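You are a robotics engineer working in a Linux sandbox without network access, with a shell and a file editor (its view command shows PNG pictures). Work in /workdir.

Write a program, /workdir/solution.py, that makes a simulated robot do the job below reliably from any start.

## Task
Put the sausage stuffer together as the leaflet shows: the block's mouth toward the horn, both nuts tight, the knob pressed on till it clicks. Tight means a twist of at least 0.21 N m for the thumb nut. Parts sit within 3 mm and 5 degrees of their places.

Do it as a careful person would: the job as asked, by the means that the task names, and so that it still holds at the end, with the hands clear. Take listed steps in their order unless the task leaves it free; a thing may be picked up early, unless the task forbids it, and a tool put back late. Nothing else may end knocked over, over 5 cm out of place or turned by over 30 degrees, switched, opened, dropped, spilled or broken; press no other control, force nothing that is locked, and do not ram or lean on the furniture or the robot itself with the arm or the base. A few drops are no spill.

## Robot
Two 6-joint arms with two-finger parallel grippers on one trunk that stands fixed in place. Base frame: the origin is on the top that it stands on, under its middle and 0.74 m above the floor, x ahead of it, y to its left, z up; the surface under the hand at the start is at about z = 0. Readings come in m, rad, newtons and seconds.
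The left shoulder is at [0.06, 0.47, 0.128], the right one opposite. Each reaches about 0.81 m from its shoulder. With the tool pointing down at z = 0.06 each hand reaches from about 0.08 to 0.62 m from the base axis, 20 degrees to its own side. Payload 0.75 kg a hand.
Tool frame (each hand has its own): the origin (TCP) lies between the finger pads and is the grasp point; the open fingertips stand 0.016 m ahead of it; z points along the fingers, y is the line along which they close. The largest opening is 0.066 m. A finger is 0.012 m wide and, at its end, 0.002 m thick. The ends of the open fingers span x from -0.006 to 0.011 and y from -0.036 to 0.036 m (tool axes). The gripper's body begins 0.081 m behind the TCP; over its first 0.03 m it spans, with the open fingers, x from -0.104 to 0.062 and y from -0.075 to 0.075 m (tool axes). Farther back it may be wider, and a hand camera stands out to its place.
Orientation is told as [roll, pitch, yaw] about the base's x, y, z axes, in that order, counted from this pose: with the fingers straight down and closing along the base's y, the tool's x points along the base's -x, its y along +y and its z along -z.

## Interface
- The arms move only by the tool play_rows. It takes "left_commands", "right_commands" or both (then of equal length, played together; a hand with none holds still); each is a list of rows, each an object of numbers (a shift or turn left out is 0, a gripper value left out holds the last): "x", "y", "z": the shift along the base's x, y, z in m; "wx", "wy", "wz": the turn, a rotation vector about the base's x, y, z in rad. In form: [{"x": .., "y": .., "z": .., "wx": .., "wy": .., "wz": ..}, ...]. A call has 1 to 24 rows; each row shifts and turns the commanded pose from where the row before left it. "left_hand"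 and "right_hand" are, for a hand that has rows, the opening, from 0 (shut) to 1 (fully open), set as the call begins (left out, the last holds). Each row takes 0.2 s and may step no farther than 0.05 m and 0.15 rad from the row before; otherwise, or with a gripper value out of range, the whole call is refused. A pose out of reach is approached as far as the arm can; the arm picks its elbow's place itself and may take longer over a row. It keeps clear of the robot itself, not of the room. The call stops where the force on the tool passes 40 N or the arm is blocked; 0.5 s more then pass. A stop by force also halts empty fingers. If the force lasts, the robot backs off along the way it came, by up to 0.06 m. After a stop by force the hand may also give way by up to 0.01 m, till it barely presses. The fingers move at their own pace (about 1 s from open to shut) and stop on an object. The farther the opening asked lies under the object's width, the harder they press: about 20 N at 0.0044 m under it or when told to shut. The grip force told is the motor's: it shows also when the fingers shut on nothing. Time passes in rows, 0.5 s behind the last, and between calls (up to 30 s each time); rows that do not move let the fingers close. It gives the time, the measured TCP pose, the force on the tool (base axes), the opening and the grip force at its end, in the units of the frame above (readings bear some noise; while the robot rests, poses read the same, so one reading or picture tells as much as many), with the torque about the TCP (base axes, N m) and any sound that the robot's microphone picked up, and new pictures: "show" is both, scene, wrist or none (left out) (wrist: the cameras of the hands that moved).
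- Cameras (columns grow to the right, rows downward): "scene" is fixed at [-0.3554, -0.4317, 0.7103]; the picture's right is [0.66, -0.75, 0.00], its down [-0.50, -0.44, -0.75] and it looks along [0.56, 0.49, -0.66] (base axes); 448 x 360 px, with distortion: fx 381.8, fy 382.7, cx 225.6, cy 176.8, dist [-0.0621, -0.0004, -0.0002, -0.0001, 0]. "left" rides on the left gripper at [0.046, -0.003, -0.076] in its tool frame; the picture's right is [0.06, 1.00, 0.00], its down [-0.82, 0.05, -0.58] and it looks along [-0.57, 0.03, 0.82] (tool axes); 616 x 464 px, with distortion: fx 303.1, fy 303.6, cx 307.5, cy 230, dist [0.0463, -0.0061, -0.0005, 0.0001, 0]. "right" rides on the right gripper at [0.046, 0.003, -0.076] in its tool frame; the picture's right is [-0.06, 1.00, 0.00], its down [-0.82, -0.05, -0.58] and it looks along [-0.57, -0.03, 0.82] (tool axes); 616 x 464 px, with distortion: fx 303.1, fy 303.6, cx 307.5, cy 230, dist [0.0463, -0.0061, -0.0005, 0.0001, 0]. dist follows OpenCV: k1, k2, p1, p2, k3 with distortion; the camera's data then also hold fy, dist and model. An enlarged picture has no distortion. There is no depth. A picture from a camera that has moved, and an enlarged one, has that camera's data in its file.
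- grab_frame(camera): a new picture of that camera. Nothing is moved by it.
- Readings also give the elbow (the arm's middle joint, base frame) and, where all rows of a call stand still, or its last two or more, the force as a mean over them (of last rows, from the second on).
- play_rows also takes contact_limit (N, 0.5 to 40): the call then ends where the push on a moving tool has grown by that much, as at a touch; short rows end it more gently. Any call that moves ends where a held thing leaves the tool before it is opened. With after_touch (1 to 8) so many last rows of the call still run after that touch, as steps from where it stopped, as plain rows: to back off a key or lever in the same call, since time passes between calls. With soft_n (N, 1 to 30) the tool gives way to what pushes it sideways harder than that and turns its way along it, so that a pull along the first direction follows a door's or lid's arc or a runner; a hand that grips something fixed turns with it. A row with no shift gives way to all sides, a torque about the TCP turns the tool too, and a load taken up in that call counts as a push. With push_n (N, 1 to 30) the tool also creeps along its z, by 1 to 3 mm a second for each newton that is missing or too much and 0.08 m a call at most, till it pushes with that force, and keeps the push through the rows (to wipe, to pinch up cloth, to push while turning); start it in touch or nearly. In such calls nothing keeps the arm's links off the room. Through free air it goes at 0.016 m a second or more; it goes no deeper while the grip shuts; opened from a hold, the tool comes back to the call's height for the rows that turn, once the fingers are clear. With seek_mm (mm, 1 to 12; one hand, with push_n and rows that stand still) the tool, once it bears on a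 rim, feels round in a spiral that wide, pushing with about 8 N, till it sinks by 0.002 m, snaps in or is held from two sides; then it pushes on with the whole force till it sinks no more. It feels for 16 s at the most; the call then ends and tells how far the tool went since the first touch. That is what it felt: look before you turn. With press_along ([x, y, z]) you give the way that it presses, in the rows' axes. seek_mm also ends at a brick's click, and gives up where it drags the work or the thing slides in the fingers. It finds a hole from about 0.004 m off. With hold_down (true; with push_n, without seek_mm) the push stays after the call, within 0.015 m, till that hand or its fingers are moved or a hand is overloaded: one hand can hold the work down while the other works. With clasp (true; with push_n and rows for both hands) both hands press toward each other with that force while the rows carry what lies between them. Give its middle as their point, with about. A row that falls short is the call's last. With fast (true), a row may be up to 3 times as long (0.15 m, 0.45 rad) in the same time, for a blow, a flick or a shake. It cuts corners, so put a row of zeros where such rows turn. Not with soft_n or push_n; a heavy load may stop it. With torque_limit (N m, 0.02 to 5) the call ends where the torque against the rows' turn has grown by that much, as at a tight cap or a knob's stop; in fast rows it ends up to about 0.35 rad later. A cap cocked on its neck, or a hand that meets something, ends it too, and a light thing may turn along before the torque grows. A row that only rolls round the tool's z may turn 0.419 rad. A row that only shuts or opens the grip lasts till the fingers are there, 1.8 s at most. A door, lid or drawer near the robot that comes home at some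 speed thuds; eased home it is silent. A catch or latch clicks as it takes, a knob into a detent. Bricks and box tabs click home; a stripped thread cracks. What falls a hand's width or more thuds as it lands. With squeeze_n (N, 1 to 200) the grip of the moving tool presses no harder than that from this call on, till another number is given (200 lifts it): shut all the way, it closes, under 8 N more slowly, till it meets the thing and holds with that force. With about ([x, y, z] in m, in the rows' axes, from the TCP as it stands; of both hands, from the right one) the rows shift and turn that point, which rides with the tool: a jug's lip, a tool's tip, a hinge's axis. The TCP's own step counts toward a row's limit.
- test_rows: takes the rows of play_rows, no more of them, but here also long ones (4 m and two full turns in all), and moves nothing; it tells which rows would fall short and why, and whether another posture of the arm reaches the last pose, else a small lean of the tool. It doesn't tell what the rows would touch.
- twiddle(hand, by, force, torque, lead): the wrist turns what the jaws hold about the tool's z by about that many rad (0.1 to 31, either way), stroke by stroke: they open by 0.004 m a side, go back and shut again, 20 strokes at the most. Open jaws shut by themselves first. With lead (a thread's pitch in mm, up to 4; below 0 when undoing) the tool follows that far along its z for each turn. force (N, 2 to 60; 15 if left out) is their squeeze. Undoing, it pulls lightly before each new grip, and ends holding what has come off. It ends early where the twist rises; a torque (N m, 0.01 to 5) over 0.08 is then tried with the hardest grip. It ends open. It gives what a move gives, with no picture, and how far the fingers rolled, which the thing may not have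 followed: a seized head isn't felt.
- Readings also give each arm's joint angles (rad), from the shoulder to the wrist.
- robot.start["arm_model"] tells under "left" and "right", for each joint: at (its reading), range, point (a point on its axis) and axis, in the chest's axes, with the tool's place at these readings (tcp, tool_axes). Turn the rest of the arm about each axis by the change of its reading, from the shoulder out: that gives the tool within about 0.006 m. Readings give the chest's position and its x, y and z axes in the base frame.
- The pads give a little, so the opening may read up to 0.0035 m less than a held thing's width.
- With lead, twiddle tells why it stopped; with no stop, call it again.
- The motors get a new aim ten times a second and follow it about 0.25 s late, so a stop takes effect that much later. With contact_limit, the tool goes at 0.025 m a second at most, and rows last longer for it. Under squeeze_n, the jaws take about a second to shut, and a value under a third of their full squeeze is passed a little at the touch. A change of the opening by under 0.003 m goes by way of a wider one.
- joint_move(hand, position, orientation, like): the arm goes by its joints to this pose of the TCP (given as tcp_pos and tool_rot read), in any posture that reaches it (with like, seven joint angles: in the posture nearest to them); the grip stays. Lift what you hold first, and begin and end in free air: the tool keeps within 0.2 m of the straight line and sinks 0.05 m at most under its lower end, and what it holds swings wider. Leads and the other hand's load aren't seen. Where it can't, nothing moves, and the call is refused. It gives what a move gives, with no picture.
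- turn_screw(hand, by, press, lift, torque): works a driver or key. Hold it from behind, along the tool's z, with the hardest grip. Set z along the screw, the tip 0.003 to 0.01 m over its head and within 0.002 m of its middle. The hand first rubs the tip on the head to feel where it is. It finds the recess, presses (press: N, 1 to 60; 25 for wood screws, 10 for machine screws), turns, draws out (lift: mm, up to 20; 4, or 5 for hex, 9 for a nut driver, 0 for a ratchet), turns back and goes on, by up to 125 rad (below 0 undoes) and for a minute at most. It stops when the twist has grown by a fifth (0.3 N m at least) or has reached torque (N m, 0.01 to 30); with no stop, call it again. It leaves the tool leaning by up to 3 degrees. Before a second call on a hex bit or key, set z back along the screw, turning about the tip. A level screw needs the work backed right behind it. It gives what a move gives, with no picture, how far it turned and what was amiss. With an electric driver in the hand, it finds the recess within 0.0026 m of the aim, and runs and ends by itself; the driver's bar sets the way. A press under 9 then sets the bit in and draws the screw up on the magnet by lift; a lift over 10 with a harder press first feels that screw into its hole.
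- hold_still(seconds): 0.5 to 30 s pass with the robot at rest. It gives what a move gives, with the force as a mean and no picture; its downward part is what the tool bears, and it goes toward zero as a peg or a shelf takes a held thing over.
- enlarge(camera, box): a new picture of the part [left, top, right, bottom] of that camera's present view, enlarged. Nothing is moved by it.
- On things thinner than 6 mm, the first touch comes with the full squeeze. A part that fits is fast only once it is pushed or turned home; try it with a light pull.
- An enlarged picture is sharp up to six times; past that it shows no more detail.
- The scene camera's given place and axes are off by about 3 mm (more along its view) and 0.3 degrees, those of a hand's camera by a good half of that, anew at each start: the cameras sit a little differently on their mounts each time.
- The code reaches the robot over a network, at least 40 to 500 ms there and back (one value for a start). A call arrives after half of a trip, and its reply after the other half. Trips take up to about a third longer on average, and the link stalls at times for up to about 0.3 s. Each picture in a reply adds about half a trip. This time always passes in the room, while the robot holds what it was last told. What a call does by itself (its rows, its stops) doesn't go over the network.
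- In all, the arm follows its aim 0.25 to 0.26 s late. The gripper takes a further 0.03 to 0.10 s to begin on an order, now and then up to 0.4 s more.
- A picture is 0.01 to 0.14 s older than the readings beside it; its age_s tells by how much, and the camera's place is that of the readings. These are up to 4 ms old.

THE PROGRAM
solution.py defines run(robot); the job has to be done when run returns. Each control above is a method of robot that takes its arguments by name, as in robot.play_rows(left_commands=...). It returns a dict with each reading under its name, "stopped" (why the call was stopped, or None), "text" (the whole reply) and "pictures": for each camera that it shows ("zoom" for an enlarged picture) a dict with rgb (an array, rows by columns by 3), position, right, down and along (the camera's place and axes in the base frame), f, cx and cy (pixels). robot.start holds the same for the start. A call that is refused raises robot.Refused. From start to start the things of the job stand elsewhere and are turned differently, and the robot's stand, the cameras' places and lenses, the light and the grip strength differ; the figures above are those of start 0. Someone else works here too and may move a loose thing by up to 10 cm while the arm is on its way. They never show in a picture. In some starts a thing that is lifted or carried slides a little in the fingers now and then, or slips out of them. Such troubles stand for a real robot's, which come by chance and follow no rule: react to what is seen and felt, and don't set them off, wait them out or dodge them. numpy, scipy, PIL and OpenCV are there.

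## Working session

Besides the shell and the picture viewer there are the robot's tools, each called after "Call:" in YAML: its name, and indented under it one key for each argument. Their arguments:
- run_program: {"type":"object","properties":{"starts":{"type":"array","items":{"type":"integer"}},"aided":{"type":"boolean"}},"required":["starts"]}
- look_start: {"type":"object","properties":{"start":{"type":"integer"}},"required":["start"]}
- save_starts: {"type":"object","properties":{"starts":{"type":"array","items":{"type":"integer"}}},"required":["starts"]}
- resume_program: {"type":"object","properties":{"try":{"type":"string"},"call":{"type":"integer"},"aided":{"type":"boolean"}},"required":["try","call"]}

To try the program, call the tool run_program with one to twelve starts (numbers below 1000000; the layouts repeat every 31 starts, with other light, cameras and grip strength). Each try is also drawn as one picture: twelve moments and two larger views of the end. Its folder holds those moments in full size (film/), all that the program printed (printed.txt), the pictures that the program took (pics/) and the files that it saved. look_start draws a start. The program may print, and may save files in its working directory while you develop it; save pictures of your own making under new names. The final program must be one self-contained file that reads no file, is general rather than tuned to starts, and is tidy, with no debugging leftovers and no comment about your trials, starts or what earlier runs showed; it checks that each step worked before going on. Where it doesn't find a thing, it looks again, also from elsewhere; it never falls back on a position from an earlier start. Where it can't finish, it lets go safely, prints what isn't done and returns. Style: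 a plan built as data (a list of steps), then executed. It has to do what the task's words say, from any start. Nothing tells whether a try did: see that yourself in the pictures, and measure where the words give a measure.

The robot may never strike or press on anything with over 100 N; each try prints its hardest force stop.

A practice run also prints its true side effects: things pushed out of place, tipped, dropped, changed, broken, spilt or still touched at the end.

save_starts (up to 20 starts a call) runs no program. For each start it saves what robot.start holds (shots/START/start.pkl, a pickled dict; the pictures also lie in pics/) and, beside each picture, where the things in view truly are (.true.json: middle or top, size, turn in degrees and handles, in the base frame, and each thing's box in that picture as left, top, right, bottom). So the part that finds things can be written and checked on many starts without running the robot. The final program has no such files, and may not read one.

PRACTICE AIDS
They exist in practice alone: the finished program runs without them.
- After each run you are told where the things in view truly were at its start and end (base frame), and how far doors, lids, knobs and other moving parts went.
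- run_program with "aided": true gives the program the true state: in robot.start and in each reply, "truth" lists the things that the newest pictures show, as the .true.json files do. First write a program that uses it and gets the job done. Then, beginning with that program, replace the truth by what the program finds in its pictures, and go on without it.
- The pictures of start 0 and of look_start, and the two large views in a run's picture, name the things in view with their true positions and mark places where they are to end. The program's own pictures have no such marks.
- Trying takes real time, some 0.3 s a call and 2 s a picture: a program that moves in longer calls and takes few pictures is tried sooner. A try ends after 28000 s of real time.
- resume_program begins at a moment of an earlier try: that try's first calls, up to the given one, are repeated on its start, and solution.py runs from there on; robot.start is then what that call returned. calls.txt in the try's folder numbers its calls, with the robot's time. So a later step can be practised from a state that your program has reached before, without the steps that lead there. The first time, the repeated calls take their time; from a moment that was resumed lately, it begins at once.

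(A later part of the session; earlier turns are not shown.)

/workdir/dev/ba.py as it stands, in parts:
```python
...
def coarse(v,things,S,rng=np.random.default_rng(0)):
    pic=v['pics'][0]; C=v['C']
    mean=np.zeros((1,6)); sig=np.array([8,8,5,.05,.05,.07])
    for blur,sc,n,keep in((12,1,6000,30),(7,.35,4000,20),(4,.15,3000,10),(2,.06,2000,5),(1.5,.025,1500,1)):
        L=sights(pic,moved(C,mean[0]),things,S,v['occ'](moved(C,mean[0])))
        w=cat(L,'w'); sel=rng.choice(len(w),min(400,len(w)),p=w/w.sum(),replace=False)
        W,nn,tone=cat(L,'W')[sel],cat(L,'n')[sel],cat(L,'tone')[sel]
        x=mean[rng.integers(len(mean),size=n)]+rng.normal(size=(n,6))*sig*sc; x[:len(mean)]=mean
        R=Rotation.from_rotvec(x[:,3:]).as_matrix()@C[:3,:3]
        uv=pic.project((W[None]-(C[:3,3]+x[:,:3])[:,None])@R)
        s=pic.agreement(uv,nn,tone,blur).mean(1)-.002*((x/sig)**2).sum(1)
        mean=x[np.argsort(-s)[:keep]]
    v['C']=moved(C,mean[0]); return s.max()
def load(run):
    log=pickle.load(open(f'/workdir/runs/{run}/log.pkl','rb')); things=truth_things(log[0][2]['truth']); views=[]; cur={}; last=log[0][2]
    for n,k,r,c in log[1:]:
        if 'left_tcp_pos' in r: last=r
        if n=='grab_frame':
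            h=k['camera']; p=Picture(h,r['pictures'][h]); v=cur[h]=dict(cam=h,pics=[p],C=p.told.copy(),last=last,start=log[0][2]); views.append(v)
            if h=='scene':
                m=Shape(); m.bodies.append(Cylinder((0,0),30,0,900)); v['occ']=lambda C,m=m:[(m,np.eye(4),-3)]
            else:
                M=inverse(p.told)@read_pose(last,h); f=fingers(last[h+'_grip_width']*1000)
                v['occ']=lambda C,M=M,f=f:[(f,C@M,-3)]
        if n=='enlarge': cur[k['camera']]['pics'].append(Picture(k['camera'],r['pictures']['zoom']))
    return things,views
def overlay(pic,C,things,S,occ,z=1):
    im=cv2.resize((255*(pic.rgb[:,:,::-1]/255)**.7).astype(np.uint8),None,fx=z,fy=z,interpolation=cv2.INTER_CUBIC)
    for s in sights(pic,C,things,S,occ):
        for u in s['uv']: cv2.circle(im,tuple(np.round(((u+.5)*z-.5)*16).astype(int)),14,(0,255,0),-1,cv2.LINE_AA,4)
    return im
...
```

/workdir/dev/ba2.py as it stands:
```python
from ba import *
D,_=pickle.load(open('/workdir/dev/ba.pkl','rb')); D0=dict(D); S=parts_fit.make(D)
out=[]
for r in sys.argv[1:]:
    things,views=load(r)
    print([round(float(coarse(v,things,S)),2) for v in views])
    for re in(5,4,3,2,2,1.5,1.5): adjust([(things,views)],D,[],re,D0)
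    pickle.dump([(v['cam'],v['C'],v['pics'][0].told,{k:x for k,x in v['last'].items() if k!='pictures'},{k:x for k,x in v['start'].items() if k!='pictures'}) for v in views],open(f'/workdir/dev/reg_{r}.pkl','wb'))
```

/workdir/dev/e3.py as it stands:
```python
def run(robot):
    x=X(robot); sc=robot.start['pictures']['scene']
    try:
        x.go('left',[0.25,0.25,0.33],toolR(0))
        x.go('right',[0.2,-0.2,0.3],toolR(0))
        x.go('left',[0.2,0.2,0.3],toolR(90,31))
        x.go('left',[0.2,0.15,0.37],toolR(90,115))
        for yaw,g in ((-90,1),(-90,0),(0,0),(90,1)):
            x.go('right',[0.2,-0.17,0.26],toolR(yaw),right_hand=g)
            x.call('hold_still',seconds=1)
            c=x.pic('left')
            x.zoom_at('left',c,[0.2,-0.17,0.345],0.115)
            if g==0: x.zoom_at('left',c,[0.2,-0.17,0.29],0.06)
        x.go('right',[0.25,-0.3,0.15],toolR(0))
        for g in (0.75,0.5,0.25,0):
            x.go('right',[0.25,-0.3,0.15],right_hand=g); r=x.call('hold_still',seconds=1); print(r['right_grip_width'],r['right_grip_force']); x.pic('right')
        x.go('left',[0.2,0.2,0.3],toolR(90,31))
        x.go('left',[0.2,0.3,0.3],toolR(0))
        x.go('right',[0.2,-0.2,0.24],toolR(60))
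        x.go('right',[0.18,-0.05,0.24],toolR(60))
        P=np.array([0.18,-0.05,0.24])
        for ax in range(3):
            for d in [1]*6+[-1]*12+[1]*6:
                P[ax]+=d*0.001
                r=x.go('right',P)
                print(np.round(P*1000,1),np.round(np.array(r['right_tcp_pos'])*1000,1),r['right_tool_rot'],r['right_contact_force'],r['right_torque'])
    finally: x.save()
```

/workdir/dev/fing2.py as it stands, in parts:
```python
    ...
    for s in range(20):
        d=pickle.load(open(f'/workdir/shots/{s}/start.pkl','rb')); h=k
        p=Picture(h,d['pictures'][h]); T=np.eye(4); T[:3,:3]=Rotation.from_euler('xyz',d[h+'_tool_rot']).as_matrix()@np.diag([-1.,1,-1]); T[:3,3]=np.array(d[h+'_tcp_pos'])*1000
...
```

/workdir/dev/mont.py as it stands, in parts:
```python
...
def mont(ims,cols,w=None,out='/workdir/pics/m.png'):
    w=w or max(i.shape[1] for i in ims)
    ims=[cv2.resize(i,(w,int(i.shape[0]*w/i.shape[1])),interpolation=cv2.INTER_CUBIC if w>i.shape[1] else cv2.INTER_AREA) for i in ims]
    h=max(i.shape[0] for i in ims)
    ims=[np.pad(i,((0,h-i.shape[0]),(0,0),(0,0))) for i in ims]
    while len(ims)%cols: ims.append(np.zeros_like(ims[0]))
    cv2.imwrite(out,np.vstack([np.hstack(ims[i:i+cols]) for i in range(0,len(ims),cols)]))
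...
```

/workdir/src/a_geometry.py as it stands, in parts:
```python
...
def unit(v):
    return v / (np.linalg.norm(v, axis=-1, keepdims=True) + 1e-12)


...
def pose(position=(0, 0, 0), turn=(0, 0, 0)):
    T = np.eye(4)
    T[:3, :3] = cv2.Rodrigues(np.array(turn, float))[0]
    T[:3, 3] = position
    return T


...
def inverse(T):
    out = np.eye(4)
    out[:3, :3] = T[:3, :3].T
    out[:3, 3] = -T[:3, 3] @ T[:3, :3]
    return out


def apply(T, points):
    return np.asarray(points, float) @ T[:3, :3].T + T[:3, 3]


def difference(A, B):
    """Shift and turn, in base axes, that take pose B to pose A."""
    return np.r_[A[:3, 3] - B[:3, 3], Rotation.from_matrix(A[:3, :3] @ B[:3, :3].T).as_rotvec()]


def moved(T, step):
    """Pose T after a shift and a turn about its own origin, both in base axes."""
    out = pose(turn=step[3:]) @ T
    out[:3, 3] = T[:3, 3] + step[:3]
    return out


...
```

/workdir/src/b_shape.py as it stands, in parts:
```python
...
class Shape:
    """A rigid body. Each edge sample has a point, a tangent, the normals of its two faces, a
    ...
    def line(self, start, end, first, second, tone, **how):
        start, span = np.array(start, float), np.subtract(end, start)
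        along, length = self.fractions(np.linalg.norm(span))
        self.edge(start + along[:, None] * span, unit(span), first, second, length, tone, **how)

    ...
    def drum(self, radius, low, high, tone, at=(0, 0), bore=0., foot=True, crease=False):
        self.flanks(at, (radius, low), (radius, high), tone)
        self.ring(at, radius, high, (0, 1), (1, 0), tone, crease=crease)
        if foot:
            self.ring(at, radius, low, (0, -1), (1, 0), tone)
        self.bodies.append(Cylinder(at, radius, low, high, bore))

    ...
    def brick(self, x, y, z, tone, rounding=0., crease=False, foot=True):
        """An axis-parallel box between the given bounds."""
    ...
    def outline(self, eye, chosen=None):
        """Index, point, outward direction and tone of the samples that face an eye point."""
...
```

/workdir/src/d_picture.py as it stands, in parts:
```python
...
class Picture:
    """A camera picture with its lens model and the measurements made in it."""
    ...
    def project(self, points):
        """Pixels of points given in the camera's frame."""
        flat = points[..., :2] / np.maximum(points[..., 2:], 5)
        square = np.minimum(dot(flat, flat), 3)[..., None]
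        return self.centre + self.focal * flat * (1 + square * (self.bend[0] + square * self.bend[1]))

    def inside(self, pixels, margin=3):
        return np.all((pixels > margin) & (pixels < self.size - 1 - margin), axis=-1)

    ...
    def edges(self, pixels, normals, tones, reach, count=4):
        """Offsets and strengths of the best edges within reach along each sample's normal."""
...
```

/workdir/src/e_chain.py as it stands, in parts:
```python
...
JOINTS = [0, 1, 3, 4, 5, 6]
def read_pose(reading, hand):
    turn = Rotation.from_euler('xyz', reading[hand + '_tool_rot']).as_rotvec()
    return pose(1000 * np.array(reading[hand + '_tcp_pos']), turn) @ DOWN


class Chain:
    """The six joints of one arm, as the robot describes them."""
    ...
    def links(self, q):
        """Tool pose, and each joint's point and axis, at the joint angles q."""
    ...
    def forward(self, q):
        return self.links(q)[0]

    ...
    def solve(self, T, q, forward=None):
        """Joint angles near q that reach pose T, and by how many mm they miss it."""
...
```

```bash
cd /workdir/dev; export OMP_NUM_THREADS=1 OPENBLAS_NUM_THREADS=1; sed -i "s/v\['C'\]=moved(C,mean\[0\]); return s.max()/v['C']=moved(C,mean[0]); pic.fields={}; return s.max()/" ba.py; python3 ba2.py 006_start9
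cat > err2.py <<'E'
import sys; sys.path[:0]=['/workdir/src']
from e_chain import *
import pickle
from scipy.optimize import least_squares
np.set_printoptions(linewidth=200,suppress=True,precision=1,formatter={'float':lambda x:'%5.1f'%x})
def grav(ch,q):
    T,P,A=ch.links(q)
    cm=[(1,.8,(P[1]+2*P[2])/3),(2,.75,P[2]*.4+P[4]*.6),(5,.8,apply(T,(-10,0,-105)))]
    return np.array([sum(m*9.81e-3*np.cross(c-P[j],-Z)@A[j] for k,m,c in cm if k>=j) for j in range(6)])
for run in('006_start6','006_start9'):
  V=pickle.load(open(f'/workdir/dev/reg_{run}.pkl','rb'))
  for hand in('right','left'):
    W=[v for v in V if v[0]==hand]; ch=Chain(W[0][4],hand)
    dat=[]
    for h,C,told,r,st in W:
        q=np.array(r[h+'_joint angles'])[JOINTS]; dat.append((q,grav(ch,q),inverse(ch.forward(q))@told,C))
    for name,use in(('off+mount',[0,1]),('+grav',[0,1,2]),('+base',[0,1,2,3]),('+gain',[0,1,2,4]),('+sign',[0,1,2,5]),('all',[0,1,2,3,4,5])):
        sig=np.array([[100]*6,[2,2,2,4,4,4],[5]*6,[10]*6,[10]*6,[5]*6])
        def res(x,raw=False):
            p=np.zeros((6,6)); p[use]=x.reshape(-1,6); out=[]
            for q,g,M,C in dat:
                P=pose(p[3,:3],p[3,3:]/1000)@ch.forward(q+(p[0]+p[2]*g+p[4]*q+p[5]*np.tanh(g/.03))/1000)@M@pose(p[1,:3],p[1,3:]/1000)
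                d=difference(C,P); look=np.cross(d[3:],-250*Z)+d[:3]
                out.append(np.r_[look,d[3:]*1000])
            out=np.array(out)
            return out if raw else np.r_[(out/[.3,.3,.3,2,2,1]).ravel(),(p/sig)[use].ravel()]
        s=least_squares(res,np.zeros(6*len(use)),loss='soft_l1'); r=res(s.x,True)
        print(run,hand,name,'med|r|',np.round(np.median(np.abs(r),0),2).tolist(),'cost',round(s.cost,1))
        if name in('+grav','all'): print('    ',*s.x.reshape(-1,6))
    if run=='006_start6' and hand=='left': print(r.T)
E
python3 err2.py
```

```text
[0.78, 0.87, 0.82, 0.87, 0.88, 0.77, 0.74, 0.78, 0.77, 0.75, 0.78, 0.78, 0.76, 0.77, 0.77, 0.73, 0.83, 0.83, 0.75, 0.79, 0.72, 0.71, 0.87, 0.85, 0.85, 0.79, 0.84, 0.87, 0.88, 0.83, 0.8, 0.77, 0.75, 0.74, 0.76, 0.77, 0.79, 0.75, 0.74, 0.77, 0.76, 0.72, 0.74, 0.76, 0.72, 0.71, 0.75, 0.8, 0.81, 0.79]
006_start6 right off+mount med|r| [0.8, 0.48, 0.63, 3.7, 1.51, 0.77] cost 312.2
006_start6 right +grav med|r| [0.47, 0.26, 0.24, 4.27, 3.2, 0.46] cost 274.0
     [-44.1 -37.3  26.8 115.0   6.0  37.3] [ -2.3  -1.4   0.8  -4.0   2.0   2.0] [ -0.0   1.8  -2.7  -8.8  16.6  -0.1]
006_start6 right +base med|r| [0.16, 0.26, 0.35, 1.09, 1.29, 0.45] cost 185.4
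006_start6 right +gain med|r| [0.38, 0.18, 0.24, 3.97, 5.64, 0.45] cost 240.3
006_start6 right +sign med|r| [0.57, 0.29, 0.24, 4.67, 4.32, 0.45] cost 269.5
006_start6 right all med|r| [0.2, 0.16, 0.2, 1.0, 1.39, 0.22] cost 152.7
     [-31.2  21.0   4.6 112.3   7.9  43.3] [ -1.6  -2.2   3.2  -2.9   0.7   1.2] [ -0.0  -3.9   3.5  -6.5   5.2  -0.0] [  0.3  -5.7  10.0  10.4   2.8  -0.4] [ -3.9   7.1 -10.7   5.5  -5.7   0.7] [ -0.0   0.0   0.0   2.3   0.5  -0.4]
006_start6 left off+mount med|r| [0.34, 0.17, 0.44, 0.42, 1.74, 0.65] cost 133.7
006_start6 left +grav med|r| [0.83, 0.09, 0.2, 1.06, 1.43, 0.74] cost 111.1
     [ 17.8   4.7 -11.8 -23.8 -31.1  27.1] [ -0.8   0.1   2.3  -2.1   1.7   1.3] [ -0.0  -0.9   2.4  22.7  -3.5  -0.0]
006_start6 left +base med|r| [0.11, 0.08, 0.11, 0.29, 0.76, 0.85] cost 32.3
006_start6 left +gain med|r| [0.54, 0.1, 0.17, 0.88, 1.66, 0.72] cost 105.6
006_start6 left +sign med|r| [0.65, 0.13, 0.18, 1.04, 1.47, 0.73] cost 109.0
006_start6 left all med|r| [0.11, 0.06, 0.11, 0.23, 0.68, 0.5] cost 28.2
     [  0.9  -0.8 -14.8 -31.1 -23.8  12.9] [ -0.9   0.6   1.0  -2.9   2.2   1.5] [  0.0   0.0   2.4   0.2   0.3   0.0] [ -6.2  -4.8  -0.9  -5.3   5.1   2.3] [  4.9  -0.1  -0.1   5.5   0.3   0.2] [  0.0  -0.0  -0.0   0.5  -0.1   0.7]
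[[  0.0  -0.2  -0.1   0.2   0.1   0.1   0.1  -0.1  -0.1  -0.0  -0.2  -0.1  -0.2   0.1   0.1   0.0   0.3   0.6   0.3  -0.0  -0.2   0.1   0.0  -0.5  -0.3]
 [ -0.1   0.0   0.0   0.1   0.1   0.1  -0.3  -0.2   0.0  -0.1   0.1   0.1  -0.0   0.1   0.3  -0.0  -0.1  -0.0   0.0  -0.0  -0.1   0.0   0.1  -0.2  -0.0]
 [ -0.1   0.1   0.1   0.1  -0.2   0.1  -0.4  -0.0  -0.0   0.2   0.1  -0.0  -0.0   0.1   0.3   0.1  -0.2  -0.4  -0.9  -0.5  -0.0   0.1   0.2   0.3   0.1]
 [ -0.2   0.4   0.1   0.5   0.0  -0.3  -1.3  -0.0  -0.5   0.1  -0.1   0.0  -0.2   0.1   0.1  -0.2  -1.6   0.1   2.6   1.4  -0.0  -1.7  -1.9   0.4   0.0]
 [  0.3   0.4  -1.6   1.1   1.5  -0.2  -0.4  -0.6  -0.8  -0.8   0.3  -0.8  -0.3  -0.5  -0.8  -0.7   3.2   0.3  -0.7  -0.1   0.7  -0.6   0.8   0.3   0.9]
 [  0.1   0.3  -0.5   0.9   1.8   0.9  -0.0  -0.5  -0.3  -0.6   0.1  -0.1  -0.4  -0.3  -0.8  -0.5   0.4   1.6   1.3   1.2   0.3  -0.6  -0.2  -4.1  -0.7]]
006_start9 right off+mount med|r| [0.35, 0.26, 0.58, 0.37, 2.71, 0.51] cost 127.4
006_start9 right +grav med|r| [0.16, 0.21, 0.21, 1.12, 2.2, 0.54] cost 95.1
     [ -8.8 -17.3  10.0  50.2 -20.6  76.0] [  1.0  -0.9  -1.0  -2.1  -2.0  -1.5] [  0.0   1.5   2.1  13.8  -9.8  -0.1]
006_start9 right +base med|r| [0.07, 0.22, 0.18, 0.48, 0.49, 0.4] cost 32.9
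006_start9 right +gain med|r| [0.2, 0.15, 0.23, 1.1, 2.28, 0.6] cost 84.9
006_start9 right +sign med|r| [0.17, 0.21, 0.21, 1.11, 2.17, 0.51] cost 94.9
006_start9 right all med|r| [0.09, 0.11, 0.18, 0.36, 0.46, 0.28] cost 25.0
     [-23.1  11.1  -9.2  54.5 -13.9  65.5] [  0.9  -0.7  -0.3  -1.9  -2.1  -1.4] [ -0.0  -0.8   3.9  -0.5  -1.0  -0.0] [ -2.8  -2.2  -0.7   0.7  -7.0  -1.6] [  3.9  -2.9  -4.5   4.6  -0.2   0.1] [  0.0   0.0  -0.0   0.1   0.2  -0.4]
006_start9 left off+mount med|r| [0.82, 0.21, 0.17, 1.86, 2.1, 0.66] cost 228.0
006_start9 left +grav med|r| [0.39, 0.2, 0.21, 2.1, 1.61, 0.63] cost 193.5
     [-35.5  -5.5 -12.6  45.5  40.0 -31.5] [ -0.4  -0.2   0.4  -1.4   3.6   2.6] [  0.0  -0.5   3.2 -34.9  20.2   0.0]
006_start9 left +base med|r| [0.13, 0.17, 0.17, 0.47, 0.51, 0.64] cost 40.2
006_start9 left +gain med|r| [0.32, 0.2, 0.23, 1.54, 1.25, 0.82] cost 168.4
006_start9 left +sign med|r| [0.46, 0.19, 0.21, 1.93, 1.54, 0.62] cost 193.1
006_start9 left all med|r| [0.09, 0.1, 0.15, 0.66, 0.56, 0.5] cost 33.0
     [-22.9   7.3 -11.8  39.7  38.3 -11.8] [ -0.5   0.7  -1.2  -1.7   2.2   1.5] [ -0.0  -0.8   4.0  -0.9   0.5   0.0] [  4.3   1.3   4.2 -11.7   4.2  -1.6] [  5.3  -0.1  -3.4   7.5   0.0  -0.3] [  0.0   0.0  -0.0   0.8   0.2   0.6]
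```

```bash
cd /workdir/dev; export OMP_NUM_THREADS=1 OPENBLAS_NUM_THREADS=1; cat > fing3.py <<'E'
from ba import *
def mk(p,w):
    s=Shape()
    for g in(1,-1):
        f=lambda x,y,z:np.array([x,g*(y+w/2),z])
        s.line(f(p[0],p[1],14),f(p[2],p[3],-45),-g*Y,-X,DARK)
        s.line(f(-1,p[4],16+p[9]),f(6,p[4],16+p[9]),-g*Y,Z,DARK)
        s.line(f(p[5],p[6],14),f(p[7],p[8],-22),unit(X+.25*Z),g*Y,DARK)
    return s
p=np.array([-3,.5,-17,4,.4,8,2,17,15,0.]); p0=p.copy()
G=[]
for s in range(20):
    d=pickle.load(open(f'/workdir/shots/{s}/start.pkl','rb'))
    for h in('left','right'):
        pic=Picture(h,d['pictures'][h]); M=inverse(read_pose(d,h))@pic.told
        G.append(dict(M=M,x=np.zeros(6),pics=[(pic,d[h+'_grip_width']*1000)]))
log=pickle.load(open('/workdir/runs/005_start0/log.pkl','rb'))
for n,k,r,c in log:
    if 'right_grip_width' in r: w=r['right_grip_width']*1000
    if n=='grab_frame' and k['camera']=='right' and w>20: G[1]['pics']+=[(Picture('right',r['pictures']['right']),w)]*5
for reach in(20,20,14,10,7,5,4,3,3):
    n=10+6*len(G); H=np.zeros((n,n)); g=np.zeros(n); H[:10,:10]=np.diag([.3]*9+[100]); g[:10]=H[:10,:10]@(p0-p); R=[]
    for i,v in enumerate(G):
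        o=10+6*i; pr=1/np.array([1.7]*3+[.003]*3)**2; H[range(o,o+6),range(o,o+6)]+=pr; g[o:o+6]-=pr*v['x']
        for pic,w in v['pics']:
            S=mk(p,w); C=moved(v['M'],v['x']); idx,P,N,tone=S.outline(C[:3,3])
            pj=lambda P,C:pic.project(apply(inverse(C),P))
            uv=pj(P,C); t=pj(P+.1*S.samples[idx,3:6],C)-uv; nn=unit(t[:,::-1]*[1,-1]); nn*=np.sign(dot(nn,pj(P+.1*N,C)-uv))[:,None]
            off,st=pic.edges(uv,nn,tone,np.full(len(uv),float(reach))); r=off[:,0]; wt=st[:,0]*pic.inside(uv)/(1+(r/(.4*reach))**2)**2*np.minimum(1,np.linalg.norm(t,axis=1)*13.7/4)
            J=[dot(pj(mk(p+1e-4*e,w).outline(C[:3,3],idx)[1],C)-uv,nn)*1e4 for e in np.eye(10)]+[dot(pj(P,moved(v['M'],v['x']+1e-5*e))-uv,nn)*1e5 for e in np.eye(6)]
            J=np.array(J).T; cols=list(range(10))+list(range(o,o+6)); H[np.ix_(cols,cols)]+=J.T@(J*wt[:,None]); g[cols]+=J.T@(wt*r); R+=list(r[wt>.2])
    x=np.linalg.solve(H,g); p+=x[:10]
    for i,v in enumerate(G): v['x']+=x[10+6*i:16+6*i]
print(p,np.std(R)); xs=np.array([v['x'] for v in G])*[1,1,1,1e3,1e3,1e3]; print(xs.mean(0),xs.std(0),np.abs(xs).max(0))
ims=[]
for s in(6,5,15):
    d=pickle.load(open(f'/workdir/shots/{s}/start.pkl','rb')); pic=Picture('scene',d['pictures']['scene'])
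    import json; o=[o for o in json.load(open(f'/workdir/shots/{s}/pics/000_scene.true.json'))['things'] if 'leaflet' in o['name']][0]
    m=Shape(); m.drum(45,0,30,ANY); m.drum(32,30,80,ANY); m.drum(18,80,600,ANY)
    l=Shape(); l.brick((-210,210),(0,2),(0,297),WHITE)
    T=pose(np.r_[o['centre'][:2],0]*1000,Z*o['yaw']*DEG)@pose((0,-96.5,0),-X*26.8*DEG)
    ims.append(overlay(pic,pic.told,[['m',np.eye(4)],['l',T]],dict(m=m,l=l),[],2.5))
mont.mont(ims,3,620)
E
python3 fing3.py
```

```text
[ -2.     0.17 -23.13   5.95  -0.13   8.73   4.3   16.36  18.19  -0.04] 0.16719571307708925
[ 0.11 -0.07  0.19 -0.47  0.02 -0.91] [1.35 1.05 2.33 2.09 1.41 3.39] [ 3.39  2.06  9.68  4.44  4.76 16.9 ]
```

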